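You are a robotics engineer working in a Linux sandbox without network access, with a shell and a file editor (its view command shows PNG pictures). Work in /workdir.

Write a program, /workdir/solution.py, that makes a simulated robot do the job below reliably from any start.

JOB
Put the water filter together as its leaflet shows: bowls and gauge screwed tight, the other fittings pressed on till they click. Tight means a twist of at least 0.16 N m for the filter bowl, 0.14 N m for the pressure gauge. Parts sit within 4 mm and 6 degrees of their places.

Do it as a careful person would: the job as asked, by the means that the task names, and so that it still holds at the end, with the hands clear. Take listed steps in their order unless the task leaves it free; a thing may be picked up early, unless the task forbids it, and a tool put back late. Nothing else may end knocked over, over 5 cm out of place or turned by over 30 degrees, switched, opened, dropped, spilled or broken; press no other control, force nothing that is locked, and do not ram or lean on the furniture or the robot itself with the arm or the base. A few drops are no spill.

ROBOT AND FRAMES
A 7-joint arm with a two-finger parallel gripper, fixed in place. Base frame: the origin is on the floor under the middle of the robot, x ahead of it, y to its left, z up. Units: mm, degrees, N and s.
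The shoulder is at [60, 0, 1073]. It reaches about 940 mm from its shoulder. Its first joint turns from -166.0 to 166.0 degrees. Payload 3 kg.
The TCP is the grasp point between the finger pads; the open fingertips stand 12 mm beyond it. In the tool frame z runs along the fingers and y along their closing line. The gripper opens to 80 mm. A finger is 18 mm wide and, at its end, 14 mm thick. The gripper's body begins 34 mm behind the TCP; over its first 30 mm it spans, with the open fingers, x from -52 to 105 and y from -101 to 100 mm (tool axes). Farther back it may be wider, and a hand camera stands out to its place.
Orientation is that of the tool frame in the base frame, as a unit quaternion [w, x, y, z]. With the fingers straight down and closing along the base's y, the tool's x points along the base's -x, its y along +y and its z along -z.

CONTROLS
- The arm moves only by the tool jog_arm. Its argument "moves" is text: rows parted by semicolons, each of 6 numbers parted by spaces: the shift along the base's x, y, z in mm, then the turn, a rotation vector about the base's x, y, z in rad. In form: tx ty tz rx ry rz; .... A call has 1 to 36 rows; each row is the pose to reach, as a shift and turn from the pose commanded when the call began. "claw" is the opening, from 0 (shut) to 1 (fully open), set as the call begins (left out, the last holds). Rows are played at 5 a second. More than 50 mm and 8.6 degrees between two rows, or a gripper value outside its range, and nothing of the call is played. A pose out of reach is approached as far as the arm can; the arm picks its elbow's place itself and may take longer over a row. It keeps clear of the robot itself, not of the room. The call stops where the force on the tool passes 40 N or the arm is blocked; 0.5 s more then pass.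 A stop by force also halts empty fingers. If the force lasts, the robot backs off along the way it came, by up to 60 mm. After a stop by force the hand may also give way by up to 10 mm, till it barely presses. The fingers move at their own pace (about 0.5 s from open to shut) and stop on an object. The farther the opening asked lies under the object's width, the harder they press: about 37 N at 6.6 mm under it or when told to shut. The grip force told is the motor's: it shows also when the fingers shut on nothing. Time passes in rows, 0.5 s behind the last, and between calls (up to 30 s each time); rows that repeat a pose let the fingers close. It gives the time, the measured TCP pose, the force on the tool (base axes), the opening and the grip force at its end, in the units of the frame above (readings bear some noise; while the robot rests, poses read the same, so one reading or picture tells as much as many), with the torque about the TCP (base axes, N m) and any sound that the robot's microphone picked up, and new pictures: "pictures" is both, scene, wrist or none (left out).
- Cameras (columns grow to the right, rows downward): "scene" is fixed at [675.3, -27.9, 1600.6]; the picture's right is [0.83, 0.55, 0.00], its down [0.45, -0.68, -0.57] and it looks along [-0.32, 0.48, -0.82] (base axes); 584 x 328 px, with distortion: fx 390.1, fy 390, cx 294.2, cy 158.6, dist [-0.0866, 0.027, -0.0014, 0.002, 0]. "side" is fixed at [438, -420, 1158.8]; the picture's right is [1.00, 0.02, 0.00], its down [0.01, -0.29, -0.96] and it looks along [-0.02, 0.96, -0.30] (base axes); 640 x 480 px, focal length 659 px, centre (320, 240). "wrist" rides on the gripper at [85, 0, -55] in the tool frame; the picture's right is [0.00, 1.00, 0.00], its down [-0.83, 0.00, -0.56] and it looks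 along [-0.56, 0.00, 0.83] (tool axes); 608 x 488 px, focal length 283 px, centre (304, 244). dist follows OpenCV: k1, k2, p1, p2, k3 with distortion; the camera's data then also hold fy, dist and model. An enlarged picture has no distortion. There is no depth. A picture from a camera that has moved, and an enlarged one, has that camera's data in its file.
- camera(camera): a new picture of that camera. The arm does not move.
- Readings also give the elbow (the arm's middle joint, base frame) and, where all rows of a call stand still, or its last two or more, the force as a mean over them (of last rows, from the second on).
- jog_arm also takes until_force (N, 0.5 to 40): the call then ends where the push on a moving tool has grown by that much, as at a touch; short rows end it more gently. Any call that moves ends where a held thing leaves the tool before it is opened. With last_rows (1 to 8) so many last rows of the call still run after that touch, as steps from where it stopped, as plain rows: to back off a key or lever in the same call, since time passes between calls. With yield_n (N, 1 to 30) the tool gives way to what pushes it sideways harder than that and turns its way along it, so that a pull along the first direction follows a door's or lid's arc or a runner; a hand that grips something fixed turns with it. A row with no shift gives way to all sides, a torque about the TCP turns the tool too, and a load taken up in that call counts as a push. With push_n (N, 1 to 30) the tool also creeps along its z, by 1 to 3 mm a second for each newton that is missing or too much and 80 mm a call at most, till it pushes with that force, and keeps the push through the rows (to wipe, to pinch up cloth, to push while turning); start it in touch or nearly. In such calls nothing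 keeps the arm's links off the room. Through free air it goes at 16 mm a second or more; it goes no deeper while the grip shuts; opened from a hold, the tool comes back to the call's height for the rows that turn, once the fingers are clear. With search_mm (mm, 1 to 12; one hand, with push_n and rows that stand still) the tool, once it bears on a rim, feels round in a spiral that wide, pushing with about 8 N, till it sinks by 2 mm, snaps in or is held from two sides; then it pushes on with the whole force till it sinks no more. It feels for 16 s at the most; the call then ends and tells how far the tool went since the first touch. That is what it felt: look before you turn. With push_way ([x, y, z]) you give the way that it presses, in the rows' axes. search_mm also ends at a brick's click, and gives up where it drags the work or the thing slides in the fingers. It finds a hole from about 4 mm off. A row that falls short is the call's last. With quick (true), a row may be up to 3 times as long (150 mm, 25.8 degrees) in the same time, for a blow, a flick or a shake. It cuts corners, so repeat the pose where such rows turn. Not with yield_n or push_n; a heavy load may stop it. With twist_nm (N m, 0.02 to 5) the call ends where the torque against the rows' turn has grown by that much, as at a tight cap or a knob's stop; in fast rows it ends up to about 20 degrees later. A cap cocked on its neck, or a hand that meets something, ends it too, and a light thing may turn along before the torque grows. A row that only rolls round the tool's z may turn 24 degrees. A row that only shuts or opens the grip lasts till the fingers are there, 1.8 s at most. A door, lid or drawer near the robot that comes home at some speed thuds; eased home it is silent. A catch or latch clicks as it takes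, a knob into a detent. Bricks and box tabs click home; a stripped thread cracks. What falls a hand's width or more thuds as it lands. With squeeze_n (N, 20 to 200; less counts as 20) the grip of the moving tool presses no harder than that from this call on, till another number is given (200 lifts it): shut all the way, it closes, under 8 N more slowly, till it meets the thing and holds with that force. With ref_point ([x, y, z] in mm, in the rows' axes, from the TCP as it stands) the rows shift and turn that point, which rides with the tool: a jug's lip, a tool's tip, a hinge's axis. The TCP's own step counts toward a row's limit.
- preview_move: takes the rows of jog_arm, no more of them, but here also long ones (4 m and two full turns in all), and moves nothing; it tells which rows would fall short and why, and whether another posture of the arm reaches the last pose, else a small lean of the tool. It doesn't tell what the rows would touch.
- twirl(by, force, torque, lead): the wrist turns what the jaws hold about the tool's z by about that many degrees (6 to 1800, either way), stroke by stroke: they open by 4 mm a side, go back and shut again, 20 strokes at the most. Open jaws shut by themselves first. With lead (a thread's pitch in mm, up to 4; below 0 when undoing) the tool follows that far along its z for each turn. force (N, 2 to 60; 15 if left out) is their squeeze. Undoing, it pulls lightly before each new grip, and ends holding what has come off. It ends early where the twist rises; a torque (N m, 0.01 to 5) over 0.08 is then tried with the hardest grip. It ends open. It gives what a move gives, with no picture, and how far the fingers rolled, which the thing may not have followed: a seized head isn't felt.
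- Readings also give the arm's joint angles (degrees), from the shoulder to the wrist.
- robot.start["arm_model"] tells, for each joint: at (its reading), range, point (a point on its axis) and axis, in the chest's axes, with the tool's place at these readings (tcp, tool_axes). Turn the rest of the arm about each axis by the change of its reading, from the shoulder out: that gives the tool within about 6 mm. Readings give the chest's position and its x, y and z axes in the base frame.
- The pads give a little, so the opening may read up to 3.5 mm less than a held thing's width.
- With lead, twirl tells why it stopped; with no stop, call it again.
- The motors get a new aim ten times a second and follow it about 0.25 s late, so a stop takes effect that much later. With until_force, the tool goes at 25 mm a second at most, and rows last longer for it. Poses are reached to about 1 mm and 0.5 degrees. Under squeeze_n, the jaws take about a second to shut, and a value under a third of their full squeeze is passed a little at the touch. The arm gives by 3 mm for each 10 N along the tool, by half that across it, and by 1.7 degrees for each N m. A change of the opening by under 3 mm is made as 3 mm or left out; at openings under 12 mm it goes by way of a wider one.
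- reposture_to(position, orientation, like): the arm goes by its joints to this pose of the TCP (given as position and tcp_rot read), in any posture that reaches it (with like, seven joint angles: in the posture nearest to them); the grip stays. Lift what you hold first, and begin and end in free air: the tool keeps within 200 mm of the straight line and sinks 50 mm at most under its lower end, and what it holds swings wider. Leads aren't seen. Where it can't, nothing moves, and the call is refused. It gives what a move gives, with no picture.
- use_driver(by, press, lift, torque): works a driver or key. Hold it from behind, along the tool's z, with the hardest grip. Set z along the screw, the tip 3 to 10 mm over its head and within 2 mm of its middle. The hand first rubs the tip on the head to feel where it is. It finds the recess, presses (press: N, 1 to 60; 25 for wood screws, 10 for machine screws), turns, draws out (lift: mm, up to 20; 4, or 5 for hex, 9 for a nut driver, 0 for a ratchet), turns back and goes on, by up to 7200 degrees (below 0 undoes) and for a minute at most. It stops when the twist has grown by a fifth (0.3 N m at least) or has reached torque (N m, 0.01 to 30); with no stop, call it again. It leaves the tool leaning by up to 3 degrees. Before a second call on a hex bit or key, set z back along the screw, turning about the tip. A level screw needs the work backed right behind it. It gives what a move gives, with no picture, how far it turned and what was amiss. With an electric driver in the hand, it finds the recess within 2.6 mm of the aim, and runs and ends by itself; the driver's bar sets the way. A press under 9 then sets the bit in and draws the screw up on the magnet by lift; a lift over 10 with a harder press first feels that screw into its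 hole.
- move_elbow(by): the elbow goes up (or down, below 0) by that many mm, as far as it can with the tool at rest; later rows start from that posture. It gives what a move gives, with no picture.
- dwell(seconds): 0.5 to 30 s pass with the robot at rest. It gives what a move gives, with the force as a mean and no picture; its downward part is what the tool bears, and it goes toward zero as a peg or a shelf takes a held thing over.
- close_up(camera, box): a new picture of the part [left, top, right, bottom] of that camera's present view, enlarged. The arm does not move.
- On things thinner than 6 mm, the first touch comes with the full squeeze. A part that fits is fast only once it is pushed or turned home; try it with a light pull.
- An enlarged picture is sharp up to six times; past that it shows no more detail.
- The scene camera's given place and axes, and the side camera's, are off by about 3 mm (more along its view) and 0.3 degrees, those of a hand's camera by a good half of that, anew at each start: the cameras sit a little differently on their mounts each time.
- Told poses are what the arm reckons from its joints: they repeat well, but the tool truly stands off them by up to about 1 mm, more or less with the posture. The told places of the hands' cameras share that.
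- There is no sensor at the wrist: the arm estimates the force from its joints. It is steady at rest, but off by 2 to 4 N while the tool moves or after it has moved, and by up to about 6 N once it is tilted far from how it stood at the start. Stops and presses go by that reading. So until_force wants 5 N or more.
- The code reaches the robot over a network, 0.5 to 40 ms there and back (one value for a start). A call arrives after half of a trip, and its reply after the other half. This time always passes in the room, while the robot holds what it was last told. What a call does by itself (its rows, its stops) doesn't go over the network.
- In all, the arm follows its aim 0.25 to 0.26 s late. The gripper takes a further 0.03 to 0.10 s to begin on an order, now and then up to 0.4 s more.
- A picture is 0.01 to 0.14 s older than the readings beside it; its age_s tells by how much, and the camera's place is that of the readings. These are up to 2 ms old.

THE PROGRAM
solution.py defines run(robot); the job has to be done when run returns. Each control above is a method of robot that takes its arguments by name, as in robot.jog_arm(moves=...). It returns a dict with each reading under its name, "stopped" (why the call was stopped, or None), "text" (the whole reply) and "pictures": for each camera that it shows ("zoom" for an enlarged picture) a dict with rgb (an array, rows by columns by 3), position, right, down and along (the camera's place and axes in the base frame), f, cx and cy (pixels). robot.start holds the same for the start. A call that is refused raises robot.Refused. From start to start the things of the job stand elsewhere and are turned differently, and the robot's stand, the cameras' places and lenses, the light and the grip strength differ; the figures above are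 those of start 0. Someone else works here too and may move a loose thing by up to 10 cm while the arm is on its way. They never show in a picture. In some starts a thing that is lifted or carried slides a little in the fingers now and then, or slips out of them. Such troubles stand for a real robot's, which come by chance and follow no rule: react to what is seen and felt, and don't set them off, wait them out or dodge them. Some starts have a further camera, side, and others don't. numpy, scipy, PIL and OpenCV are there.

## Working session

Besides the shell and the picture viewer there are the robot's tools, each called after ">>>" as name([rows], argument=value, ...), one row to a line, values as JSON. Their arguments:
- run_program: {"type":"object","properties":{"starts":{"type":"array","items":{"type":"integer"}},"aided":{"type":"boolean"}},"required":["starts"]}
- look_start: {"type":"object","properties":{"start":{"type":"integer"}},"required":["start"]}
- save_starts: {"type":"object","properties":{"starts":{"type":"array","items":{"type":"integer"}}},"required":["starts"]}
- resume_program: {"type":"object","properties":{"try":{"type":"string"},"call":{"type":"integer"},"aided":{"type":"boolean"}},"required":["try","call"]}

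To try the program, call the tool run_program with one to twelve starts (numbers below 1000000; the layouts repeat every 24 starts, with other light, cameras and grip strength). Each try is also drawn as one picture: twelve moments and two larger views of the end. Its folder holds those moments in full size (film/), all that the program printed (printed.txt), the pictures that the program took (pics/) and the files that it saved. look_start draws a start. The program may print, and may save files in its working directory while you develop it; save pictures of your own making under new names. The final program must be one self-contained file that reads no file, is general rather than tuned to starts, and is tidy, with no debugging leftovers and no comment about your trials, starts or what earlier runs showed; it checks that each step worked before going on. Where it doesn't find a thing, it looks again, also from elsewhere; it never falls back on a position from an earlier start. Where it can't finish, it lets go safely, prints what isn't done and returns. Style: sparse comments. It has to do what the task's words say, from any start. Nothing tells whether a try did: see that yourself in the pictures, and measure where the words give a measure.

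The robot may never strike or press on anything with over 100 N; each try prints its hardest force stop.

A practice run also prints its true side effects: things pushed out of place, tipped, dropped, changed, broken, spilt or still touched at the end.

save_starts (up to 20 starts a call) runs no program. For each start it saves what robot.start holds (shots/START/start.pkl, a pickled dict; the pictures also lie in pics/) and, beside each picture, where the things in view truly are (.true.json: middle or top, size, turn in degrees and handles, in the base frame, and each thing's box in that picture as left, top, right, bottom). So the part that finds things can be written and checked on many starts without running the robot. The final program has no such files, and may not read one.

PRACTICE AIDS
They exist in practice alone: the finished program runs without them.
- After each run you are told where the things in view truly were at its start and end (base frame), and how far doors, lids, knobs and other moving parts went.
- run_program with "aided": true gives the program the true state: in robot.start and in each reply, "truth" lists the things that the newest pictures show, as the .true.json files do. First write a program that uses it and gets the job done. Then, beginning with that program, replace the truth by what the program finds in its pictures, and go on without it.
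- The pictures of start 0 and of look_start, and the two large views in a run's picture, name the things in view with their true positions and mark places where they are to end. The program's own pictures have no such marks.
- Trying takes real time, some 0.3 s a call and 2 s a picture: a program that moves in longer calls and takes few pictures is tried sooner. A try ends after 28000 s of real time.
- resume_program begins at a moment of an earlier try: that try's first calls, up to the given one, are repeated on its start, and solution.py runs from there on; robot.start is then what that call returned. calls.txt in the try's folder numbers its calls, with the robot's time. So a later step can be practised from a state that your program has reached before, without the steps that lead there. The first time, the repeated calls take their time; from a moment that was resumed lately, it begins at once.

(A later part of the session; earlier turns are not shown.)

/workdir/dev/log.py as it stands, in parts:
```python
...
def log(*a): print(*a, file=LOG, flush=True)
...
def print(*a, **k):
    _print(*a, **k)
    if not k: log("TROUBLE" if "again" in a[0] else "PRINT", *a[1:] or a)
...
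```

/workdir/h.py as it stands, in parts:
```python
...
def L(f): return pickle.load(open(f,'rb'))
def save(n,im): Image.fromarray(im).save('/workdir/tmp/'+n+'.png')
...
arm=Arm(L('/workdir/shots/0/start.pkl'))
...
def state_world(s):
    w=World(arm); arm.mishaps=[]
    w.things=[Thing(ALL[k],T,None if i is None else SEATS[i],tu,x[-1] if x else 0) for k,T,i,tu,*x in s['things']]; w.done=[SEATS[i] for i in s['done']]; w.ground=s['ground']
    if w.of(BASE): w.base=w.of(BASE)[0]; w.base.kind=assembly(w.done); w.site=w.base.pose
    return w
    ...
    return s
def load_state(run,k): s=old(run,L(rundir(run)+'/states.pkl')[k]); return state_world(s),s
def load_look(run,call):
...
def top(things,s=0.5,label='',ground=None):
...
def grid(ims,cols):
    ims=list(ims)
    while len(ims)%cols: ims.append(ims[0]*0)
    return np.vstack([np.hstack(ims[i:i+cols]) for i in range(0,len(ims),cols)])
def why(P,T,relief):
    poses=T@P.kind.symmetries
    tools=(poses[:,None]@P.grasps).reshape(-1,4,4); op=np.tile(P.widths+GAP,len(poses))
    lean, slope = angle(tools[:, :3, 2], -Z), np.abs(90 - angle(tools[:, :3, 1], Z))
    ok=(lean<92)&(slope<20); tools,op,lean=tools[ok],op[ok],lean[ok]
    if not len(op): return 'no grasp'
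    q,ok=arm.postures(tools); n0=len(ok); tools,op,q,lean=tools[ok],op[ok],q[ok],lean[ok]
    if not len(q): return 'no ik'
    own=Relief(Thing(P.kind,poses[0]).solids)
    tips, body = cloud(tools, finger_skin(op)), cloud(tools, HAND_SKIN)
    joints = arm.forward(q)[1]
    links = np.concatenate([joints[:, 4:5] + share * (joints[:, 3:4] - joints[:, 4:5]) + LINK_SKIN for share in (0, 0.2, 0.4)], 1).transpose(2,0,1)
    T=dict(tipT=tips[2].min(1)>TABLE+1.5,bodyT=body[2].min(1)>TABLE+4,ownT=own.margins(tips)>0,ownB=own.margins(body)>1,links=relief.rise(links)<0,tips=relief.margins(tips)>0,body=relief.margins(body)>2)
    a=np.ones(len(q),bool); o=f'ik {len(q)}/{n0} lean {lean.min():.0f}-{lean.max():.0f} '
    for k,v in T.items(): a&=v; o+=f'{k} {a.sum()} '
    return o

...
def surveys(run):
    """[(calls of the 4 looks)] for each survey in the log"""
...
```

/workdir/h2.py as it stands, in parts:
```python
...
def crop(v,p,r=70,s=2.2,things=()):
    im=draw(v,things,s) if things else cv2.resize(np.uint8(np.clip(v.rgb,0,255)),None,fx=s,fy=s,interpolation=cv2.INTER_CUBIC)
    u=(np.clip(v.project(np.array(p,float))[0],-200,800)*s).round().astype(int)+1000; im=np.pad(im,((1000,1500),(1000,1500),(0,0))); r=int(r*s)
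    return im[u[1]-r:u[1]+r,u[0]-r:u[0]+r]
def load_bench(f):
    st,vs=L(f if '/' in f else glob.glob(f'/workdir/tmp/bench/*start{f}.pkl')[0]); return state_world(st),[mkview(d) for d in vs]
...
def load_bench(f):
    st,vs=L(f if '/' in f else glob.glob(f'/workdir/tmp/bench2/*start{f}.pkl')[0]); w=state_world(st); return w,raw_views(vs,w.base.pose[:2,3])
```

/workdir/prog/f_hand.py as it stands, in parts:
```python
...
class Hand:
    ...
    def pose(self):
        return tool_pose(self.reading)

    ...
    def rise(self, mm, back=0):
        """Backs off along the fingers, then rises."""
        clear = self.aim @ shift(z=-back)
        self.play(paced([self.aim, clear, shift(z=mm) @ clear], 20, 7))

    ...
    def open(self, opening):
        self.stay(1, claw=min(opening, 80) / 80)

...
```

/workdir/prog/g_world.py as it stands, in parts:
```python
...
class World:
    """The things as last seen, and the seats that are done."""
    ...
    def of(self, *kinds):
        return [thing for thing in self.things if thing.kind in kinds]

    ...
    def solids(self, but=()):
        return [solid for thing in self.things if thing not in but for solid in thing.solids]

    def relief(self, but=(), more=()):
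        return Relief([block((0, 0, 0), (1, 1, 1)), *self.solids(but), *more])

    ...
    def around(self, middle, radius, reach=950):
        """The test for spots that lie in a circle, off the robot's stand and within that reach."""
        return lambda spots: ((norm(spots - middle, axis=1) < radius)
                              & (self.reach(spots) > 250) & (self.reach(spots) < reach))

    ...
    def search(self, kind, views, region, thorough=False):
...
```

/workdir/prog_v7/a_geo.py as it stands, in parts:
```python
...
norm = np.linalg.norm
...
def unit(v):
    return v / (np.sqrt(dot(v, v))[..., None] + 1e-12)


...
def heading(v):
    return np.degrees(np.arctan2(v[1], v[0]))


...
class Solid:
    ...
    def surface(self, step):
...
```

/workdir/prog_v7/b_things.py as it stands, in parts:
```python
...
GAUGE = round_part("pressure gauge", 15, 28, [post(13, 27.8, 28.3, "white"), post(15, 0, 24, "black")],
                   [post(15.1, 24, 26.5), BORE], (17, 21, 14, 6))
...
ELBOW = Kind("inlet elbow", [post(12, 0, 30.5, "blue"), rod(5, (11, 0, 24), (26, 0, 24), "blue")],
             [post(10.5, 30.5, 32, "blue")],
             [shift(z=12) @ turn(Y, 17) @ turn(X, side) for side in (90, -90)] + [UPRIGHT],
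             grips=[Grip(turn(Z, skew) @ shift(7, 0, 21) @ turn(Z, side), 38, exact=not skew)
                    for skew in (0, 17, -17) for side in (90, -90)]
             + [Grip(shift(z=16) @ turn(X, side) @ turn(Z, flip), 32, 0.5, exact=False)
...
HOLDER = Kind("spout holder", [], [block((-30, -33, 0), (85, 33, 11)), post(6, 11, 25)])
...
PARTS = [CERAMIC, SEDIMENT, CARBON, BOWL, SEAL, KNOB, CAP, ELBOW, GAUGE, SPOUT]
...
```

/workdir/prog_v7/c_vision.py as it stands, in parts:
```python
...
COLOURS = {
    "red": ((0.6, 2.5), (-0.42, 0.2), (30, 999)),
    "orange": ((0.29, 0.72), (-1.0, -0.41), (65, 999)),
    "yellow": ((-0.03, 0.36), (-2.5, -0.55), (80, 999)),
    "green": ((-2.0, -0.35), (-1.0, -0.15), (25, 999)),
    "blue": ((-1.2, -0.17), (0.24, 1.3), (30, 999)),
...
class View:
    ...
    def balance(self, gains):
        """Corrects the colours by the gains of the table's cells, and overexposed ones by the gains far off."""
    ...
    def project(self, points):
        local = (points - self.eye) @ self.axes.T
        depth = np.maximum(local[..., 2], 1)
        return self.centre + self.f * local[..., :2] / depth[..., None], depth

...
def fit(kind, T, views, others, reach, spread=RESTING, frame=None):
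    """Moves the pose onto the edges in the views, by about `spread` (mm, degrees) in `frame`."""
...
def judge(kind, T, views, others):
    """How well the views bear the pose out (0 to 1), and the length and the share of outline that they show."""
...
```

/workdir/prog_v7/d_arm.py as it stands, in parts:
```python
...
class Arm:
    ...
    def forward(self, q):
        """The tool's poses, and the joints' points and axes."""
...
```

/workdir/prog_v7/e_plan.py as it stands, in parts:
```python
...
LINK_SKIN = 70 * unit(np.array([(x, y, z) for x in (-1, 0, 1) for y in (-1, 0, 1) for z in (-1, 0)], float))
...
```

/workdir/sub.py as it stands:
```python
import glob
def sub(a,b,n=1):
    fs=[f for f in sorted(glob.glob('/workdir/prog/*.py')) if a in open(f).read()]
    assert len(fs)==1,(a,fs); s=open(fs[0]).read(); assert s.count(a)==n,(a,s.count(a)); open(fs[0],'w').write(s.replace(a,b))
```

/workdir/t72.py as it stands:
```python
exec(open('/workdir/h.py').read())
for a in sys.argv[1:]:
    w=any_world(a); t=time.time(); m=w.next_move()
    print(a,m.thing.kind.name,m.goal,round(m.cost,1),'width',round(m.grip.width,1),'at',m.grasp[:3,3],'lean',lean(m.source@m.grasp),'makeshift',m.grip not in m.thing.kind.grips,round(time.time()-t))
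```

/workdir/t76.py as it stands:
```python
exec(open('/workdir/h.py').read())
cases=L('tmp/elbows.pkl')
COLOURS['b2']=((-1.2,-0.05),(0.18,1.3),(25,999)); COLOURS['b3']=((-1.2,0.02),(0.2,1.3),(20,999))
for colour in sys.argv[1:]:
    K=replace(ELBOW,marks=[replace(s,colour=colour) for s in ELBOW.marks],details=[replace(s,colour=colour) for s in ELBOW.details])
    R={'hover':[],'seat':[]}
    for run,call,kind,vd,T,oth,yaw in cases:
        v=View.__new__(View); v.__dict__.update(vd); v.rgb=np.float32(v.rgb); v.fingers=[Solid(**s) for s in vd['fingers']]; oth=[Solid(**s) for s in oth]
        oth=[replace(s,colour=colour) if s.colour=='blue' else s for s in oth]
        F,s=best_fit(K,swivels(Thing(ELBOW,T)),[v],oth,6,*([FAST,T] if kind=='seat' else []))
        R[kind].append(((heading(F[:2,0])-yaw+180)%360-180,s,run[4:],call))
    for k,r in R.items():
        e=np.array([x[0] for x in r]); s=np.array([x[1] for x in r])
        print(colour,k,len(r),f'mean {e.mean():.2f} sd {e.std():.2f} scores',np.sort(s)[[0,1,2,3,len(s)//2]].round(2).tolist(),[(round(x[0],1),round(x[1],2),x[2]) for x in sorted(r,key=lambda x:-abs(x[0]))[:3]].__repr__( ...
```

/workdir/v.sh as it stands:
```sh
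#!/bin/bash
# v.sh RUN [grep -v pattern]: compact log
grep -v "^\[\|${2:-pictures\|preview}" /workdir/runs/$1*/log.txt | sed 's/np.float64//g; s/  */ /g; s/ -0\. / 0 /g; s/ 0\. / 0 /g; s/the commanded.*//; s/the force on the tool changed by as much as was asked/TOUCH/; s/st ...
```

```bash
cd /workdir && W=170 ./v.sh 073_start161 | sed -n 14,42p
```

```text
 #623 n1 {claw: 0.5} p[336.2 352.8 1100.0] F[-2.1 0.6 2.4] w39.2 g0 q[59 -32 -8 156 -32 25 -138] 
 #625 n24 {} p[392.7 473.9 876.9] F[-2.3 0.4 1.2] w39.2 g0 q[55 18 0 132 5 15 -9] 
 #626 n7 {uf: 10} p[394.0 471.6 851.8] F[-2.6 0.2 2.4] w39.2 g0 q[54 22 1 132 6 12 -11] 
 follow pressure gauge True score 0.81 share 0.41 moved [-0.9 -4. 0 ] 0.0 err [-0.4 -4.9 6.1] tilt 0.0/0 yaw -44.9/-135.0
 #628 n13 {uf: 8} p[393.1 467.5 792.2] F[-2.6 1.5 1.3] w39.2 g0 q[53 30 2 130 6 5 -12] 
 #629 n4 {claw: 0 squeeze_n: 60} p[392.4 467.8 792.2] F[-5.2 2.2 1.4] w28.5 g42 q[53 30 2 130 6 5 -12] 
 #630 n6 {uf: 7} p[392.4 467.8 792.2] F[-3.5 1.4 1.3] w28.5 g43 q[53 30 2 130 6 5 -12] row 4: TOUCH; 
 #631 n2 {} p[392.3 467.8 792.2] F[-6.0 -1.2 2.8] w28.5 g42 q[53 30 2 130 6 4 -11] 
 #632 n1 {claw: 0.5} p[393.4 468.7 791.9] F[-2.8 0.8 0.2] w39.6 g0 q[54 30 2 130 6 4 -11] 
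 #633 n3 {} p[392.9 468.0 851.5] F[-3.4 0.1 0.6] w39.6 g0 q[54 22 1 132 5 11 -10] 
screw pressure gauge
 #634 n1 {claw: 0.5} p[393.2 468.1 852.0] F[-2.9 -0.2 0.4] w39.6 g0 q[54 21 1 132 5 11 -10] 
 #636 n8 {} p[395.6 473.0 875.5] F[-4.0 -0.3 2.0] w39.6 g0 q[30 22 24 139 3 -9 -21] 
 #637 n6 {uf: 10} p[393.9 473.3 851.0] F[-3.9 1.0 1.0] w39.6 g0 q[31 26 23 138 3 -10 -21] 
 base True score 0.66 share 0.30 moved [ 1.3 -1. 0 ] 0.1 err [ 1.7 -1.3 0 ] tilt 0.0/0 yaw -44.9/-45.0
 #639 n13 {uf: 8} p[395.3 472.3 791.3] F[-3.1 1.0 1.6] w39.6 g0 q[34 36 19 134 3 -16 -23] 
 #640 n4 {claw: 0 squeeze_n: 40} p[395.1 472.5 791.5] F[-4.2 1.5 1.9] w28.9 g42 q[35 35 19 134 3 -16 -23] 
 #641 n20 {twist_nm: 0.45} p[394.0 471.0 791.5] F[-2.1 0.2 1.9] w28.9 g42 q[47 34 11 135 16 -19 -18] row 10: the torque grew by the amount asked; 
 #642 n1 {claw: 0.5} p[394.0 471.0 791.5] F[-2.8 0.5 1.0] w39.6 g0 q[47 34 11 135 16 -19 -18] 
 #643 n2 {} p[396.1 472.8 786.5] F[-2.6 0.5 1.0] w39.6 g0 q[35 36 18 134 2 -18 -23] 
 #644 n4 {claw: 0 squeeze_n: np.int64(40)} p[395.3 473.0 785.9] F[-5.1 0.3 1.6] w29.6 g42 q[35 36 18 134 2 -18 -23] 
 #645 n20 {twist_nm: 0.45} p[395.4 473.2 785.9] F[-2.0 -0.4 0.7] w29.6 g42 q[36 36 18 134 3 -18 -22] row 3: the torque grew by the amount asked; 
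 #646 n1 {claw: 0.5} p[395.4 473.1 785.9] F[-3.5 -0.4 0.4] w39.6 g0 q[36 36 18 134 2 -18 -22] 
 #647 n3 {} p[395.6 472.7 845.9] F[-3.7 0.4 0.5] w39.6 g0 q[32 27 21 138 2 -12 -21] 
 screwed 1092
 base True score 0.64 share 0.28 moved [ 0.2 0 0 ] 0.0 err [ 1.9 -1.3 0 ] tilt 0.0/0 yaw -44.9/-45.0
 fit seat pressure gauge score 0.81>0.83 share 0.30 by [-0.5 -0.4 0.9] [-0.4 0 0 ] err [ 1.9 -0.3 1. ] tilt 0.4/0 yaw -44.9/-134.0
take drain cap at [421.8 334.2 739.9] -> table cost 9.6 lean 00 grip 0
 #649 n1 {claw: 0.4} p[395.7 472.9 845.8] F[-3.7 0.4 0.6] w31.4 g0 q[32 27 21 138 2 -12 -21] 
```

```bash
cd /workdir && export OMP_NUM_THREADS=1 && python3 - <<'EOF'
from sub import sub
sub("+ 20 * (thing.turned > full + 90))","+ 20 * bool(thing.turned > full + 90))")
EOF
sed -i "s/^for colour in sys.argv/COLOURS['b4']=((-1.2,-0.01),(0.2,1.3),(20,999))\nfor colour in sys.argv/" t76.py && time python3 t76.py blue b3 b4; cat bench.py; ls tmp/bench* | head -3; ls tmp/bench* | wc -l
```

```text
blue hover 38 mean -0.77 sd 1.19 scores [0.58, 0.68, 0.72, 0.72, 0.83] [((-7.3), (0.58), 'start163'), ((-1.9), (0.8), 'start103'), ((-1.4), (0.73), 'start155')]
blue seat 36 mean -0.93 sd 0.78 scores [0.73, 0.78, 0.79, 0.82, 0.86] [((-2.7), (0.86), 'start167'), ((-2.2), (0.86), 'start116'), ((-1.9), (0.82), 'start239')]
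b3 hover 38 mean -0.60 sd 0.49 scores [0.93, 0.93, 0.93, 0.93, 0.93] [((-2.0), (0.93), 'start103'), ((-1.4), (0.93), 'start234'), ((-1.3), (0.93), 'start121')]
b3 seat 36 mean -0.66 sd 0.80 scores [0.76, 0.77, 0.78, 0.8, 0.84] [((-2.3), (0.83), 'start209'), ((-2.3), (0.86), 'start116'), ((-1.9), (0.85), 'start128')]
b4 hover 38 mean -0.61 sd 0.48 scores [0.91, 0.92, 0.93, 0.93, 0.93] [((-2.0), (0.91), 'start103'), ((-1.4), (0.93), 'start234'), ((-1.3), (0.93), 'start121')]
b4 seat 36 mean -0.70 sd 0.80 scores [0.59, 0.62, 0.65, 0.69, 0.8] [((-2.5), (0.82), 'start128'), ((-2.3), (0.84), 'start116'), ((-2.1), (0.62), 'start239')]
# bench.py KINDS(comma) [python code]: true/false scores over cached first surveys
exec(open('/workdir/h2.py').read())
from multiprocessing import Pool
if len(sys.argv)>2: exec(sys.argv[2])
def one(a):
    f,name=a; k=globals()[name]; w,views=load_bench(f); around=w.around(w.base.pose[:2,3],520); true=w.of(k)
    later=w.of(*PARTS[PARTS.index(k):],HOLDER); t0=time.time()
    w2=World(arm); w2.things=[t for t in w.things if t not in later]; w2.search(k,views,around); found=w2.of(k); dt=time.time()-t0
    miss=sum(not any(norm(t.middle-x.middle)<8 and (k.reversible and abs(t.pose[:3,2]@x.pose[:3,2])>.9 or t.pose[:3,2]@x.pose[:3,2]>.9) for x in found) for t in true)
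    ts=min(judge(k,t.pose,views,w.solids([x for x in later if x.kind is not k or x is t]))[0] for t in true)
    sure=k.sure; k.sure=0; oth=w.solids(w.of(HOLDER)*(k is SPOUT)); fs=detect(k,2,views,oth,around); k.sure=sure
    return os.path.basename(f)[9:-4],miss,ts,max([judge(k,x.pose,views,oth)[0] for x in fs]+[0]),dt
if __name__=='__main__':
    fs=sorted(glob.glob('tmp/bench2/*.pkl'))
    for name in sys.argv[1].split(','):
        with Pool(2) as p: r=p.map(one,[(f,name) for f in fs],1)
        print(name,f'{np.mean([x[4] for x in r]):.1f}s miss',[x[0] for x in r if x[1]],'| true',' '.join(f'{x[0]}:{x[2]:.2f}' for x in sorted(r,key=lambda x:x[2])[:4]),f'med {np.median([x[2] for x in r]):.2f} | false',' '.join(f'{x[0]}:{x[3]:.2f}' for x in sorted(r,key=lambda x:-x[3])[:4]),f'med {np.median([x[3] for x in r]):.2f}',flush=True)
tmp/bench.out
tmp/bench0.txt
tmp/bench1.txt
97
real	0m21.289s
user	0m20.873s
sys	0m0.248s
```

```bash
cd /workdir && export OMP_NUM_THREADS=1 && ls tmp/bench2 | wc -l; time python3 bench.py ELBOW; python3 bench.py ELBOW "COLOURS['blue']=((-1.2,0.02),(0.2,1.3),(20,999))"; python3 bench.py ELBOW "COLOURS['blue']=((-1.2,-0.01),(0.2,1.3),(20,999))"
```

```text
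44
ELBOW 5.3s miss ['49', '57', '70'] | true 57:0.43 70:0.50 80:0.66 49:0.74 med 0.92 | false 85:0.01 93:0.01 84:0.00 68:0.00 med 0.00
ELBOW 5.5s miss ['49', '57', '70'] | true 57:0.62 70:0.62 49:0.79 80:0.88 med 0.95 | false 85:0.06 93:0.04 84:0.03 52:0.03 med 0.00
Still running in the background as job /tmp/bash_jobs.1000/85d6dd25181c (pid 19040).
real	4m16.340s
user	8m19.741s
sys	0m0.562s
```

```bash
cd /workdir && for s in 155 158 162 167; do echo "== $s"; W=150 ./v.sh 071_start$s | grep -B4 "TROUBLE" | grep -v "^--" | tail -22; done
```

```text
== 155
 #110 n1 {claw: 0.5} p[418.8 613.8 929.5] F[0.4 1.5 -2.3] w39.6 g0 q[52 37 9 86 -7 57 -131] 
 #112 n6 {} p[550.2 640.2 824.7] F[0.0 3.5 1.0] w39.6 g0 q[55 62 -1 59 -15 50 -116] 
 follow tap knob True score 0.89 share 0.58 moved [-2. -0.4 0 ] 0.0 err [-0.3 -0.9 -0.1] tilt 0.0/0 yaw 0.0/-132.0
 #114 n16 {uf: 8} p[549.6 643.8 762.8] F[3.4 2.6 -1.5] w39.6 g0 q[55 71 -1 54 -16 47 -115] row 16: the arm was blocked (forearm on something outside);
TROUBLE row 16: the arm was blocked (forearm on something outside); 
 #583 n4 {claw: 0 squeeze_n: 60} p[189.7 646.5 747.5] F[1.4 2.4 -2.7] w36.9 g37 q[57 62 23 74 0 68 -136] 
deliver inlet elbow table
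 #585 n17 {} p[205.7 630.0 799.1] F[3.3 2.1 -0.6] w36.9 g36 q[95 48 -10 93 -42 61 -48] 
 #586 n16 {uf: 6} p[205.6 629.7 777.3] F[3.0 4.6 1.3] w0.0 g29 q[95 50 -10 92 -42 60 -47] row 8: the held thing left the tool; 
TROUBLE row 8: the held thing left the tool; 
== 158
 #5 n25 {} p[536.5 -66.6 1096.3] F[-0.6 0.0 0.9] w80.0 g0 q[24 -28 -31 149 -50 30 -126] 
 #8 n10 {} p[590.1 205.0 1101.4] F[0.7 1.5 1.0] w80.0 g0 q[45 -10 -24 136 -33 24 -138] 
 #11 n13 {} p[581.9 -186.8 1096.9] F[1.7 0.2 1.6] w80.0 g0 q[22 -15 -41 137 -43 26 -131] 
 #14 n8 {} p[523.6 2.8 1099.6] F[0.7 -1.0 0.5] w80.0 g0 q[28 -31 -27 152 -49 31 -127] 
TROUBLE not to be seen: pressure gauge
 base True score 0.77 share 0.99 moved [-0.5 0.4 0 ] 0.0 err [ 1.3 -1.9 0 ] tilt 0.0/0 yaw -95.5/-96.0
 #23 n10 {} p[591.2 204.8 1097.5] F[1.5 -0.1 2.7] w80.0 g0 q[15 -9 6 137 -23 21 -145] 
 #26 n12 {} p[581.6 -187.8 1097.4] F[0.5 1.9 0.9] w80.0 g0 q[-10 -12 -10 139 -29 21 -140] 
 #29 n7 {} p[522.4 2.9 1099.8] F[1.2 -0.4 2.8] w80.0 g0 q[3 -29 -3 154 -27 23 -142] 
TROUBLE not to be seen: pressure gauge
== 162
 #229 n32 {} p[308.9 623.2 800.8] F[1.7 -0.2 -0.7] w55.5 g40 q[87 47 -23 93 32 50 47] 
 #230 n16 {uf: 6} p[307.9 624.2 761.3] F[0.8 -2.5 2.7] w55.5 g40 q[85 51 -21 92 33 46 47] 
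 #231 n1 {claw: 0.84} p[307.6 623.1 759.3] F[0.5 -0.6 0.5] w66.6 g0 q[85 51 -21 92 33 46 47] 
 #232 n2 {claw: 0.83} p[307.2 623.1 753.6] F[0.7 0.4 0.5] w66.6 g0 q[85 52 -21 92 34 46 47] row 2: the force on the tool passed its limit at 40 N (the
TROUBLE row 2: the force on the tool passed its limit at 40 N (the readings are from after the stop); 
== 167
 #464 n13 {uf: 8} p[162.0 526.2 748.5] F[-0.2 -0.6 3.0] w40.1 g0 q[47 46 32 110 -21 54 -150] 
 #465 n4 {claw: 0 squeeze_n: 60} p[161.9 526.2 748.5] F[0.0 -0.9 2.9] w29.6 g40 q[47 46 32 110 -21 54 -150] 
deliver tap knob seat
 #467 n35 {} p[237.5 549.5 792.8] F[-0.2 0.5 0.8] w0.0 g29 q[52 37 20 111 -17 46 -99] row 12: the held thing left the tool; 
TROUBLE row 12: the held thing left the tool; 
 #512 n13 {uf: 8} p[199.6 551.5 748.7] F[-0.9 0.9 1.9] w39.4 g0 q[50 40 22 120 2 24 -100] 
 #513 n4 {claw: 0 squeeze_n: 60} p[199.6 551.5 748.7] F[-0.9 1.0 2.1] w29.9 g40 q[50 40 22 120 2 24 -100] 
deliver tap knob seat
 #515 n24 {} p[212.7 554.4 789.3] F[-0.9 0.9 0.5] w0.0 g32 q[52 34 20 120 6 28 -94] row 5: the held thing left the tool; 
TROUBLE row 5: the held thing left the tool; 
 follow inlet elbow True score 0.78 share 0.68 moved [0.3 1.9 0 ] 0.6 err [-1.1 0.8 0 ] tilt 0.0/0 yaw -104.9/76.0
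 #580 n16 {uf: 8} p[124.1 632.3 753.0] F[-0.7 -0.2 1.6] w47.6 g0 q[84 46 -6 102 54 44 -128] 
 #581 n4 {claw: 0 squeeze_n: 60} p[124.2 632.2 752.9] F[-0.6 -0.2 1.6] w0.0 g30 q[84 46 -6 102 54 44 -128] 
 #582 n1 {claw: 0.6} p[124.2 632.2 752.9] F[-0.6 -0.2 1.6] w48.3 g0 q[84 46 -6 102 54 44 -128] 
TROUBLE the inlet elbow wasnt caught
```

```bash
cd /workdir && tail -1 /tmp/bash_jobs.1000/85d6dd25181c/stdout; cat h2.py; cat > t77.py <<'EOF'
exec(open('/workdir/h2.py').read())
COLOURS['blue']=((-1.2,0.02),(0.2,1.3),(20,999))
ims=[]
for s in ('49','57','70'):
    f=[f for f in glob.glob('tmp/bench2/*.pkl') if os.path.basename(f)[9:-4]==s][0]
    w,views=load_bench(f); k=ELBOW; t=w.of(k)[0]
    later=w.of(*PARTS[PARTS.index(k):],HOLDER)
    w2=World(arm); w2.things=[x for x in w.things if x not in later]; w2.search(k,views,w.around(w.base.pose[:2,3],520)); found=w2.of(k)
    print(s,f,'true',t.middle,t.pose[:3,2],heading(t.pose[:2,0]),[(x.middle,x.pose[:3,2],heading(x.pose[:2,0]),judge(k,x.pose,views,w2.solids([x]))[0]) for x in found])
    for v in views:
        u=np.clip(v.project(t.middle)[0].astype(int),40,v.size-40); ims.append(cv2.resize(np.uint8(np.clip(v.rgb[u[1]-40:u[1]+40,u[0]-40:u[0]+40],0,255)),None,fx=3,fy=3,interpolation=cv2.INTER_CUBIC))
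save('t77',grid(ims,4))
EOF
OMP_NUM_THREADS=1 python3 t77.py
```

```text
ELBOW 6.2s miss ['49', '57', '70'] | true 70:0.49 57:0.49 49:0.75 80:0.83 med 0.94 | false 227:0.06 85:0.04 93:0.03 67:0.03 med 0.00
exec(open('/workdir/h.py').read())
CENTRE = {"filter base": (0,0,40), "seal": (0,0,6), "filter bowl": (0,0,66), "spout": (29.75,0,73), "inlet elbow": (7,0,16)}
def versus(thing,truth):
    c = apply(thing.pose, CENTRE.get(thing.kind.name, thing.kind.middle))
    ts = [t for t in truth if thing.kind.name in t["name"]]
    if not ts: return "none"
    t = min(ts, key=lambda t: norm(c - t["centre"]))
    return f"at {c.round()} err {c - t['centre']} tilt {angle(thing.pose[:3,2], Z):.0f}/{t['tilt']}"
def first_views(run):
    cs=surveys(run)[0]; Ls=[load_look(run,c) for c in cs]; views=[l[0] for l in Ls]
    truth={ (t['name'],tuple(np.round(t['centre']))):t for l in Ls for t in l[3]['truth'] or []}
    w=World(arm); w.find_base(views[:1]); g=Ls[0][3]['state']['gain']*wood_gains(views,w.base.pose[:2,3])
    for v in views: v.balance(g)
    w.find_base(views)
    return w,views,list(truth.values())
def err(t,truth):
    c = apply(t.pose, CENTRE.get(t.kind.name, t.kind.middle))
    return min([norm(c-x['centre'])+(50 if abs(angle(t.pose[:3,2],Z)-x['tilt'])>30 and not t.kind.reversible else 0) for x in truth if t.kind.name in x['name']]+[99])
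def crop(v,p,r=70,s=2.2,things=()):
    im=draw(v,things,s) if things else cv2.resize(np.uint8(np.clip(v.rgb,0,255)),None,fx=s,fy=s,interpolation=cv2.INTER_CUBIC)
    u=(np.clip(v.project(np.array(p,float))[0],-200,800)*s).round().astype(int)+1000; im=np.pad(im,((1000,1500),(1000,1500),(0,0))); r=int(r*s)
    return im[u[1]-r:u[1]+r,u[0]-r:u[0]+r]
def load_bench(f):
    st,vs=L(f if '/' in f else glob.glob(f'/workdir/tmp/bench/*start{f}.pkl')[0]); return state_world(st),[mkview(d) for d in vs]
def raw_views(vs,middle):
    views=[mkview({**d,'rgb':d['raw']}) for d in vs]
    for v in views: v.raw=cv2.GaussianBlur(np.float32(v.u8),(0,0),0.6); v.balance(v.gain.reshape(1,1,3))
    g=views[0].gain*wood_gains(views,middle)
    for v in views: v.balance(g); v.gains=g
    return views
def load_bench(f):
    st,vs=L(f if '/' in f else glob.glob(f'/workdir/tmp/bench2/*start{f}.pkl')[0]); w=state_world(st); return w,raw_views(vs,w.base.pose[:2,3])
49 tmp/bench2/022_start49.pkl true [686.2 398.2 740. ] [ 1.  -0.2 -0. ] 79.88142254725221 [(array([685.4, 398.3, 740. ]), array([-1. ,  0.2, -0. ]), np.float64(79.81828278099523), np.float64(0.9605236792484638))]
57 tmp/bench2/022_start57.pkl true [142.5 391.1 740. ] [-1.   0.1 -0. ] 82.05760122286904 [(array([144.6, 388.2, 740. ]), array([ 0.6,  0.8, -0. ]), np.float64(-34.50520887860512), np.float64(0.9585856421080944))]
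70 tmp/bench2/028_start70.pkl true [306.8 636.8 740. ] [-0.3  1.  -0. ] -164.23955302226616 [(array([303.9, 638.7, 740. ]), array([ 1. , -0.2, -0. ]), np.float64(-99.13952412294083), np.float64(0.9328452994135872))]
```

```bash
cd /workdir && export OMP_NUM_THREADS=1 && (python3 bench.py BOWL > tmp/b_old.txt; python3 bench.py BOWL "COLOURS['blue']=((-1.2,0.02),(0.2,1.3),(20,999))" > tmp/b_new.txt) > /dev/null 2>&1 &
cd /workdir && export OMP_NUM_THREADS=1; grep -n "^\[\|^take\|TROUBLE" runs/071_start155/log.txt | sed -n 14,34p | cut -c1-130; cat why.py; cat lk.py | head -30
```

```text
82:[10] call 58 cpu 93
83:take ceramic cartridge at [412.4 421.5 777.5] -> seat cost 0.0 lean 0,0 grip 0
90:[11] call 64 cpu 94
100:[12] call 71 cpu 94
104:[13] call 72 cpu 95
105:take inlet elbow at [421.3 726.3 740. ] -> table cost 26.2 lean 22,22 grip 4
112:[14] call 78 cpu 98
118:[15] call 83 cpu 98
132:[16] call 96 cpu 107
133:take sediment cartridge at [306.7 634.7 777.5] -> seat cost 0.0 lean 0,0 grip 0
140:[17] call 102 cpu 108
149:[18] call 108 cpu 108
153:[19] call 109 cpu 108
154:take tap knob at [550.7 640.5 741.9] -> table cost 4.5 lean 15,15 grip 0
160:TROUBLE stopped in row 16: the arm was blocked (forearm on something outside); the commanded pose is now the measured one
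161:[20] call 114 cpu 111
166:[21] call 118 cpu 111
179:[22] call 130 cpu 119
180:take tap knob at [551.  641.4 741.9] -> table cost 4.9 lean 15,15 grip 0
188:[23] call 137 cpu 121
194:[24] call 142 cpu 122
exec(open('/workdir/h.py').read())
ims=[]
for a in sys.argv[1:]:
    w=any_world(a); ims.append(top(w.things,0.5,a,w.ground))
    for seat in w.open_seats():
        for t in w.of(seat.kind):
            P=Planner(arm,t.kind); print(a,t.kind.name,t.middle.round(),'tilt',angle(t.pose[:3,2],Z).round(),'ease %.1f %.1f'%(P.ease(t.pose,w.relief([t])),P.ease(t.pose,w.relief(w.of(*PARTS)))),why(P,t.pose,w.relief([t])),'| seat %.1f'%P.ease(w.start_of(seat),w.relief([t])),why(P,w.start_of(seat),w.relief([t])),'base r %.0f a %.0f'%(w.reach(w.base.pose[:3,3]),angle(w.base.pose[:2,1],w.base.pose[:2,3]-[60,0])))
save('top',grid(ims,min(3,len(ims))))
# lk.py RUN COLS CALL[:x0,y0,x1,y1[:scale]] ... : draws the looks with the believed state
exec(open('/workdir/h.py').read())
ims=[]
for a in sys.argv[3:]:
    c,*box=a.split(':'); v,w,held,d=load_look(sys.argv[1],int(c))
    if box:
        x0,y0,x1,y1=map(int,box[0].split(',')); s=int(box[1]) if len(box)>1 else 2; im=draw(v,w.things,s)[y0*s:y1*s,x0*s:x1*s]
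    else: im=draw(v,w.things,1)
    ims.append(np.ascontiguousarray(im)); cv2.putText(ims[-1],c,(3,14),0,0.5,(255,255,0),1)
save('lk',grid(ims,int(sys.argv[2])))
```

```bash
cd /workdir && export OMP_NUM_THREADS=1; cat > t78.py <<'EOF'
exec(open('/workdir/h.py').read())
w,s=load_state('071_start155',19)
arm.__dict__.update(s['arm'])
q=np.radians([[55,71,-1,54,-16,47,-115]])
T,j,ax=arm.forward(q); j=j[0]
print(T[0,:3,3]); print(j)
for t in w.things:
    P=np.concatenate([x.surface(4) for x in t.solids]); 
    a,b=j[3],j[4]; u=np.clip((P-a)@(b-a)/((b-a)@(b-a)),0,1.3); d=norm(P-(a+u[:,None]*(b-a)),axis=1)
    if d.min()<140: print(t.kind.name,t.middle,'d %.0f u %.2f'%(d.min(),u[d.argmin()]),P[d.argmin()])
im=top(w.things,0.8,'',w.ground); save('top',im)
EOF
python3 t78.py; sed -n 154,193p runs/071_start155/log.txt | cut -c1-170 | grep -v "^\[" | sed -n '1,7p;24,40p'
```

```text
[550.5 639.9 756.1]
[[  60.1    0.2 1073.1]
 [  60.1    0.2 1073.1]
 [ 231.5  244.9 1176. ]
 [ 248.   266.1 1098. ]
 [ 459.3  559.9  945.3]
 [ 459.3  559.9  945.3]
 [ 523.8  639.7  852.3]]
filter base [460.  535.1 807.5] d 65 u 1.12 [437.3 609.2 885. ]
take tap knob at [550.7 640.5 741.9] -> table cost 4.5 lean 15,15 grip 0
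    #110 t268.1 n1 {'claw': 0.5} p[418.8, 613.8, 929.5] F[0.4, 1.5, -2.3] Tz0.1 w39.6 g0 q[52, 37, 9, 86, -7, 57, -131] 
    #112 t270.0 n6 {} p[550.2, 640.2, 824.7] F[0.0, 3.5, 1.0] Tz-0.15 w39.6 g0 q[55, 62, -1, 59, -15, 50, -116] 
    #113 t270.9 n2 {'pictures': 'wrist'} p[550.0, 640.6, 824.9] F[0.7, 3.8, 0.8] Tz-0.06 w39.6 g0 q[55, 62, -1, 59, -15, 50, -116] 
  follow tap knob True score 0.89 share 0.58 moved [-2.  -0.4  0. ] 0.0 err [-0.3 -0.9 -0.1] tilt 0.0/0 yaw 0.0/-132.0
    #114 t274.8 n16 {'until_force': 8} p[549.6, 643.8, 762.8] F[3.4, 2.6, -1.5] Tz0.0 w39.6 g0 q[55, 71, -1, 54, -16, 47, -115] stopped in row 16: the arm was blocked (fo
TROUBLE stopped in row 16: the arm was blocked (forearm on something outside); the commanded pose is now the measured one
take tap knob at [551.  641.4 741.9] -> table cost 4.9 lean 15,15 grip 0
    #131 t308.3 n1 {'claw': 0.5} p[343.9, 413.6, 1099.1] F[1.4, 0.8, -1.4] Tz-0.03 w39.6 g0 q[54, -21, 1, 148, -24, 22, -144] 
    #133 t311.6 n13 {} p[548.9, 640.5, 860.9] F[3.1, 3.6, -1.9] Tz-0.06 w39.6 g0 q[53, 57, 2, 65, -16, 47, -132] 
    #134 t314.2 n10 {'until_force': 10} p[549.0, 640.5, 812.8] F[2.6, 4.2, -1.5] Tz0.06 w39.6 g0 q[54, 62, 0, 64, -15, 44, -132] 
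    #135 t315.1 n2 {'pictures': 'wrist'} p[548.9, 640.5, 813.0] F[2.4, 3.9, -1.4] Tz0.06 w39.6 g0 q[54, 62, 0, 64, -15, 44, -132] 
  follow tap knob True score 0.93 share 0.58 moved [-2.2 -1.1  0. ] 0.0 err [-0.3 -0.7 -0.1] tilt 0.0/0 yaw 0.0/-132.0
    #136 t318.4 n13 {'until_force': 8} p[548.2, 642.7, 761.9] F[1.9, 3.4, -1.8] Tz0.05 w39.6 g0 q[54, 68, 0, 59, -16, 41, -130] 
    #137 t320.0 n4 {'claw': 0, 'squeeze_n': 60} p[547.9, 642.8, 761.8] F[0.1, 3.1, 10.0] Tz-0.03 w27.9 g37 q[54, 68, 1, 60, -16, 41, -130] 
deliver tap knob table
    #139 t327.8 n35 {} p[286.7, 490.0, 793.4] F[0.5, 1.6, -4.6] Tz0.1 w28.5 g37 q[79, 31, -16, 121, 35, 41, 35] 
    #140 t331.1 n13 {'until_force': 6} p[287.3, 493.9, 762.2] F[-0.1, 1.0, -2.7] Tz0.22 w28.5 g37 q[78, 35, -14, 119, 37, 40, 34] stopped in row 13: the force on the tool
    #141 t332.0 n1 {'claw': 0.5} p[287.3, 493.9, 762.2] F[-0.1, 1.2, -3.0] Tz0.22 w40.5 g0 q[78, 35, -14, 119, 37, 40, 34] 
    #142 t333.2 n3 {} p[286.9, 493.5, 821.5] F[0.1, 3.9, -1.1] Tz0.3 w40.5 g0 q[79, 27, -17, 121, 32, 44, 38] 
```

```bash
cd /workdir && grep -h "TROUBLE.*blocked" runs/*/log.txt | sed 's/stopped in row [0-9]*: //; s/; the commanded.*//' | sort | uniq -c; grep -l "forearm" runs/*/log.txt; python3 - <<'EOF'
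import pickle,numpy as np
s=pickle.load(open('/workdir/shots/0/start.pkl','rb'))
m=s['arm_model']
for k in m: print(k,m[k])
EOF
```

```text
      1 TROUBLE the arm was blocked (forearm on something outside)
runs/071_start155/log.txt
at [75.66, -27.03, 6.57, 143.36, 3.35, 63.66, 80.05]
range [[-164.0, 164.0], [-99.0, 99.0], [-164.0, 164.0], [6.0, 174.0], [-164.0, 164.0], [-33.0, 179.0], [-209.0, 119.0]]
point [[60.0, 0.0, 0.0], [60.0, 0.0, 0.0], [24.4, -139.1, 281.5], [33.4, -66.1, 318.7], [94.5, 309.5, 221.4], [94.5, 309.5, 221.4], [109.7, 396.0, 114.3]]
axis [[0.0, 0.0, 1.0], [-0.9689, 0.2476, 0.0], [-0.1125, -0.4403, 0.8908], [-0.9877, 0.1473, -0.052], [0.155, 0.8818, -0.4454], [-0.9849, 0.1732, 0.0003], [-0.0006, -0.0017, -1.0]]
slides [False, False, False, False, False, False, False]
tcp [109.6, 395.8, 14.3]
tool_axes [[-1.0, 0.0004, 0.0006], [0.0004, 1.0, -0.0017], [-0.0006, -0.0017, -1.0]]
```

```bash
cd /workdir && export OMP_NUM_THREADS=1; cat > t79.py <<'EOF'
exec(open('/workdir/h.py').read())
out=[]
for d in sorted(glob.glob('runs/0[5-7]*'))[-70:]:
    try: S=L(d+'/states.pkl')
    except Exception: continue
    k=None; rel={}
    for l in open(d+'/log.txt'):
        if l[0]=='[': k=int(l[1:l.index(']')]); n=0
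        elif "until_force" in l and k is not None and n<2:
            n+=1; q=np.radians([eval(re.search(r'q(\[[^\]]*\])',l)[1])]); T,j,ax=arm.forward(q)
            if j[0,4,2]>1080: continue
            w=state_world(S[k]); held=[w.things[S[k]['held'][0]]] if S[k]['held'] and S[k]['held'][0] is not None else []
            if k not in rel: rel={k:w.relief(held)}
            P=j[:,4:5]+70*ax[:,5:6]+0.8*LINK_SKIN
            out.append((float(rel[k].rise(P.transpose(2,0,1))[0]),d[5:],k,int(P[0,:,2].min())))
out.sort(reverse=True); print(len(out),sum(o[0]>0 for o in out)); print(*[(round(o[0]),*o[1:]) for o in out[:14]],sep='\n')
EOF
time python3 t79.py; cat tmp/b_old.txt tmp/b_new.txt
```

```text
1012 8
(23, '071_start155', 19, 872)
(23, '066_start140', 56, 793)
(11, '071_start151', 13, 884)
(7, '066_start120', 36, 888)
(2, '066_start140', 56, 854)
(1, '071_start160', 7, 818)
(1, '071_start155', 22, 878)
(1, '066_start120', 33, 878)
(-2, '066_start123', 27, 880)
(-4, '071_start158', 40, 908)
(-6, '071_start151', 30, 901)
(-6, '066_start125', 16, 901)
(-6, '071_start154', 41, 876)
(-11, '071_start158', 26, 906)
real	0m46.615s
user	0m26.602s
sys	0m3.613s
cat: tmp/b_new.txt: No such file or directory
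```

```bash
cd /workdir && export OMP_NUM_THREADS=1; python3 - <<'EOF'
from sub import sub
sub('''        joints = self.arm.forward(q[live])[1]
        links = np.concatenate([joints[:, 4:5] + share * (joints[:, 3:4] - joints[:, 4:5]) + LINK_SKIN
                                for share in (0, 0.2, 0.4)], 1)
        cost[live] += np.where(reached & (relief.rise(links.transpose(2, 0, 1)) < 0), self.arm.strain(q[live]), np.inf)
''','''        cost[live] += np.where(reached & (relief.rise(self.arm.forearm(q[live])) < 0), self.arm.strain(q[live]), np.inf)
''')
sub('''    def strain(self, q):''','''    def forearm(self, q):
        """A cloud on the underside of the forearm, which bulges out to one side at the wrist."""
        _, points, axes = self.forward(q)
        elbow, wrist = points[:, 3:4], points[:, 4:5]
        bulge = wrist + 70 * axes[:, 5:6] + 52 * HALF_BALL
        balls = [wrist + share * (elbow - wrist) + 70 * HALF_BALL for share in (0, 0.2, 0.4)]
        return np.concatenate([bulge, *balls], 1).transpose(2, 0, 1)

    def strain(self, q):''')
sub('''LINK_SKIN = 70 * unit(np.array([(x, y, z) for x in (-1, 0, 1) for y in (-1, 0, 1) for z in (-1, 0)], float))
''','')
sub('''class Arm:
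''','''HALF_BALL = unit(np.array(list(product((-1, 0, 1), (-1, 0, 1), (-1, 0))), float))


class Arm:
''')
EOF
python3 - <<'EOF'
s=open('/workdir/h.py').read()
s=s.replace("""    links = np.concatenate([joints[:, 4:5] + share * (joints[:, 3:4] - joints[:, 4:5]) + LINK_SKIN for share in (0, 0.2, 0.4)], 1).transpose(2,0,1)""","    links = arm.forearm(q)")
open('/workdir/h.py','w').write(s)
EOF
python3 t72.py 071_start155:19; W=170 ./v.sh 071_start162 | grep -n "#22[0-9] \|#23[0-9] " ; grep -n "^take" runs/071_start162/log.txt | sed -n 8,12p; W=150 ./v.sh 071_start158 | grep -v "^ #" | sed -n 1,14p; grep "take pressure" runs/071_start158/log.txt
```

```text
071_start155:19 tap knob table 7.2 width 30 at [-0.8  0.  18.9] lean 14 makeshift False 3
229: #220 n3 {} p[454.0 578.6 939.8] F[1.5 0.1 0.1] w66.9 g0 q[55 34 1 89 -1 56 -132] 
234: #222 n1 {claw: 0.84} p[454.2 578.7 939.9] F[1.5 0.1 0.3] w66.9 g0 q[55 34 1 89 -1 56 -132] 
235: #224 n11 {} p[743.3 414.1 835.6] F[0.8 -1.1 1.8] w66.9 g0 q[36 62 -7 58 1 55 -134] 
237: #226 n16 {uf: 8} p[742.7 413.9 761.3] F[0.8 -1.1 0.3] w66.9 g0 q[35 71 -6 53 0 52 -134] 
238: #227 n4 {claw: 0 squeeze_n: 60} p[742.7 413.9 761.3] F[1.0 -1.1 0.3] w55.5 g40 q[35 71 -6 53 0 52 -134] 
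240: #229 n32 {} p[308.9 623.2 800.8] F[1.7 -0.2 -0.7] w55.5 g40 q[87 47 -23 93 32 50 47] 
241: #230 n16 {uf: 6} p[307.9 624.2 761.3] F[0.8 -2.5 2.7] w55.5 g40 q[85 51 -21 92 33 46 47] 
242: #231 n1 {claw: 0.84} p[307.6 623.1 759.3] F[0.5 -0.6 0.5] w66.6 g0 q[85 51 -21 92 33 46 47] 
243: #232 n2 {claw: 0.83} p[307.2 623.1 753.6] F[0.7 0.4 0.5] w66.6 g0 q[85 52 -21 92 34 46 47] row 2: the force on the tool passed its limit at 40 N (the readings are from a
245: #233 n3 {} p[307.3 623.1 753.6] F[0.8 0.4 0.7] w66.6 g0 q[85 52 -21 92 34 46 47] 
246: #234 n1 {claw: 0.96} p[307.3 623.1 753.6] F[0.8 0.5 0.6] w76.5 g0 q[85 52 -21 92 34 46 47] 
247: #235 n16 {} p[307.1 623.0 1059.9] F[2.1 -0.6 1.0] w76.5 g0 q[90 27 -30 86 20 75 57] 
248: #236 n1 {position: [307.1999999999998 623.1 1110.0] like: [68.37036404354632 21.014636175186713 0.0 84.30079226184549 -0.0023174331972762056 74.79297676684966 59.9028221
250: #238 n33 {} p[339.2 577.9 1097.1] F[2.8 -1.4 1.2] w76.5 g0 q[46 3 18 123 -24 23 -145] 
220:take filter bowl at [580.  283.3 758.5] -> seat cost 4.0 lean 52,37 grip 0
294:take filter bowl at [743.8 413.6 758.5] -> table cost 9.0 lean 7,7 grip 3
327:take filter bowl at [307.6 620.8 758.5] -> seat cost 4.3 lean 52,37 grip 0
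401:take pressure gauge at [373.3 410.7 744.1] -> seat cost 1.7 lean 14,14 grip 0
523:take drain cap at [273.3 698.9 739.9] -> seat cost 3.5 lean 22,22 grip 0
survey
TROUBLE not to be seen: pressure gauge
survey
 base True score 0.77 share 0.99 moved [-0.5 0.4 0 ] 0.0 err [ 1.3 -1.9 0 ] tilt 0.0/0 yaw -95.5/-96.0
TROUBLE not to be seen: pressure gauge
survey
 base True score 0.78 share 0.99 moved [ 0.1 0.1 0 ] 0.0 err [ 1.5 -1.7 0 ] tilt 0.0/0 yaw -95.5/-96.0
 missing [] leaflets 1
take seal at [690.4 201.8 736. ] -> seat cost 0.5 lean 00 grip 0
 follow seal True score 0.91 share 1.00 moved [ 0.7 0 0 ] 0.0 err [ 1.1 -2.1 0 ] tilt 0.0/0 yaw -0.0/108.0
deliver seal seat
 base True score 0.85 share 0.60 moved [-0.4 0.8 0 ] 0.1 err [ 1.2 -1.2 0 ] tilt 0.0/0 yaw -95.7/-96.0
 in hand: err [-0. 0.4 -0.3] tilt 0.1/1 yaw -80.2/-108.0
 base True score 0.84 share 0.62 moved [ 0 -0.1 0 ] 0.1 err [ 1.2 -1.2 0 ] tilt 0.0/0 yaw -95.8/-96.0
take pressure gauge at [490.6 260.2 744. ] -> seat cost 1.8 lean 15,15 grip 0
```

```bash
cd /workdir && export OMP_NUM_THREADS=1; cat > t80.py <<'EOF'
exec(open('/workdir/h2.py').read())
run='071_start158'
w,s=load_state(run,6)
g=w.of(GAUGE)[0]; print(g.middle,g.pose[:3,2])
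ims=[]
for cs in surveys(run)[:3]:
    views=[load_look(run,c)[0] for c in cs]
    for v in views: v.balance(s['gain'])
    oth=w.solids([g])
    print(cs,[tuple(np.round(judge(GAUGE,g.pose,[v],oth),2)) for v in views].__repr__().replace('np.float64',''), judge(GAUGE,fit(GAUGE,g.pose,views,oth,6),views,oth)[0])
    ims+=[crop(v,g.middle,35,3.5) for v in views]
save('t80',grid(ims,4))
EOF
python3 t80.py; cat tmp/b_old.txt tmp/b_new.txt
```

```text
[490.3 260.3 744. ] [ 0. -0.  1.]
[6, 9, 12, 15] [((0.0), (0.0), (0.0)), ((0.61), (134.47), (0.59)), ((0.0), (0.0), (0.0)), ((0.0), (0.0), (0.0))] 0.5918865101017037
[21, 24, 27, 30] [((0.0), (0.0), (0.0)), ((0.57), (134.58), (0.59)), ((0.0), (0.0), (0.0)), ((0.0), (0.0), (0.0))] 0.5653271071853253
[36, 39, 42, 45] [((0.0), (0.0), (0.0)), ((0.58), (132.94), (0.59)), ((0.0), (0.0), (0.0)), ((0.44), (81.91), (0.36))] 0.5508121424806498cat: tmp/b_new.txt: No such file or directory
```

View /workdir/tmp/t80.png

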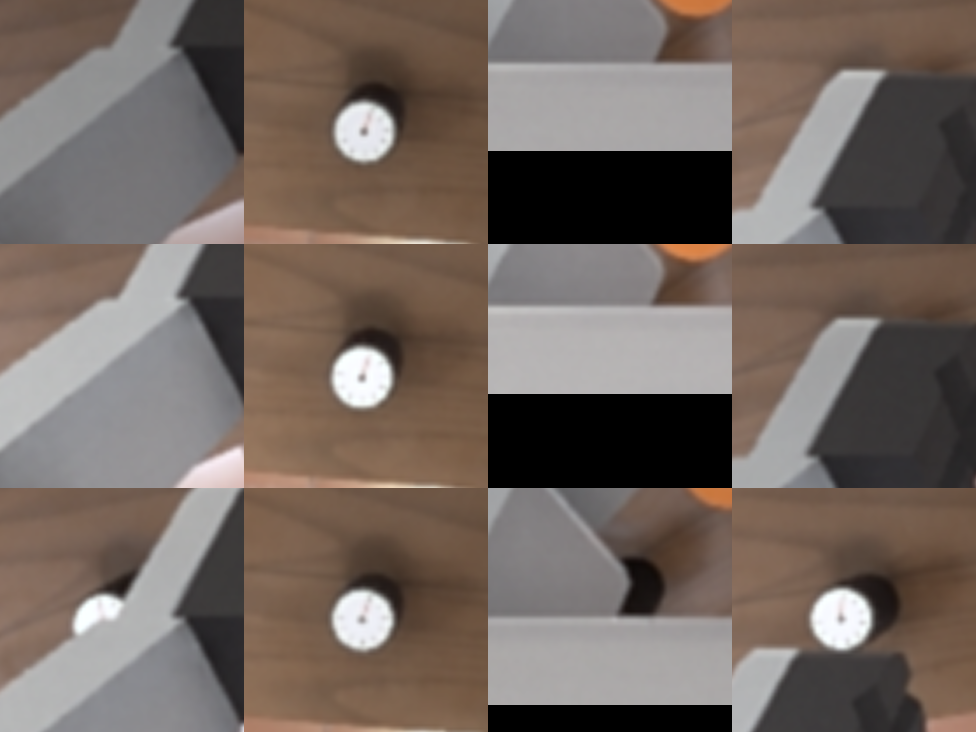

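```bash
cd /workdir && for i in $(seq 56); do [ -s tmp/b_new.txt ] && break; sleep 10; done; cat tmp/b_old.txt tmp/b_new.txt; pgrep -fa bench.py | head -3
```

```text
BOWL 6.0s miss [] | true 79:0.57 58:0.59 51:0.60 103:0.60 med 0.69 | false 76:0.31 100:0.31 84:0.29 52:0.29 med 0.00
BOWL 6.0s miss [] | true 51:0.60 208:0.68 75:0.69 58:0.70 med 0.78 | false 76:0.31 100:0.31 84:0.29 52:0.29 med 0.02
```

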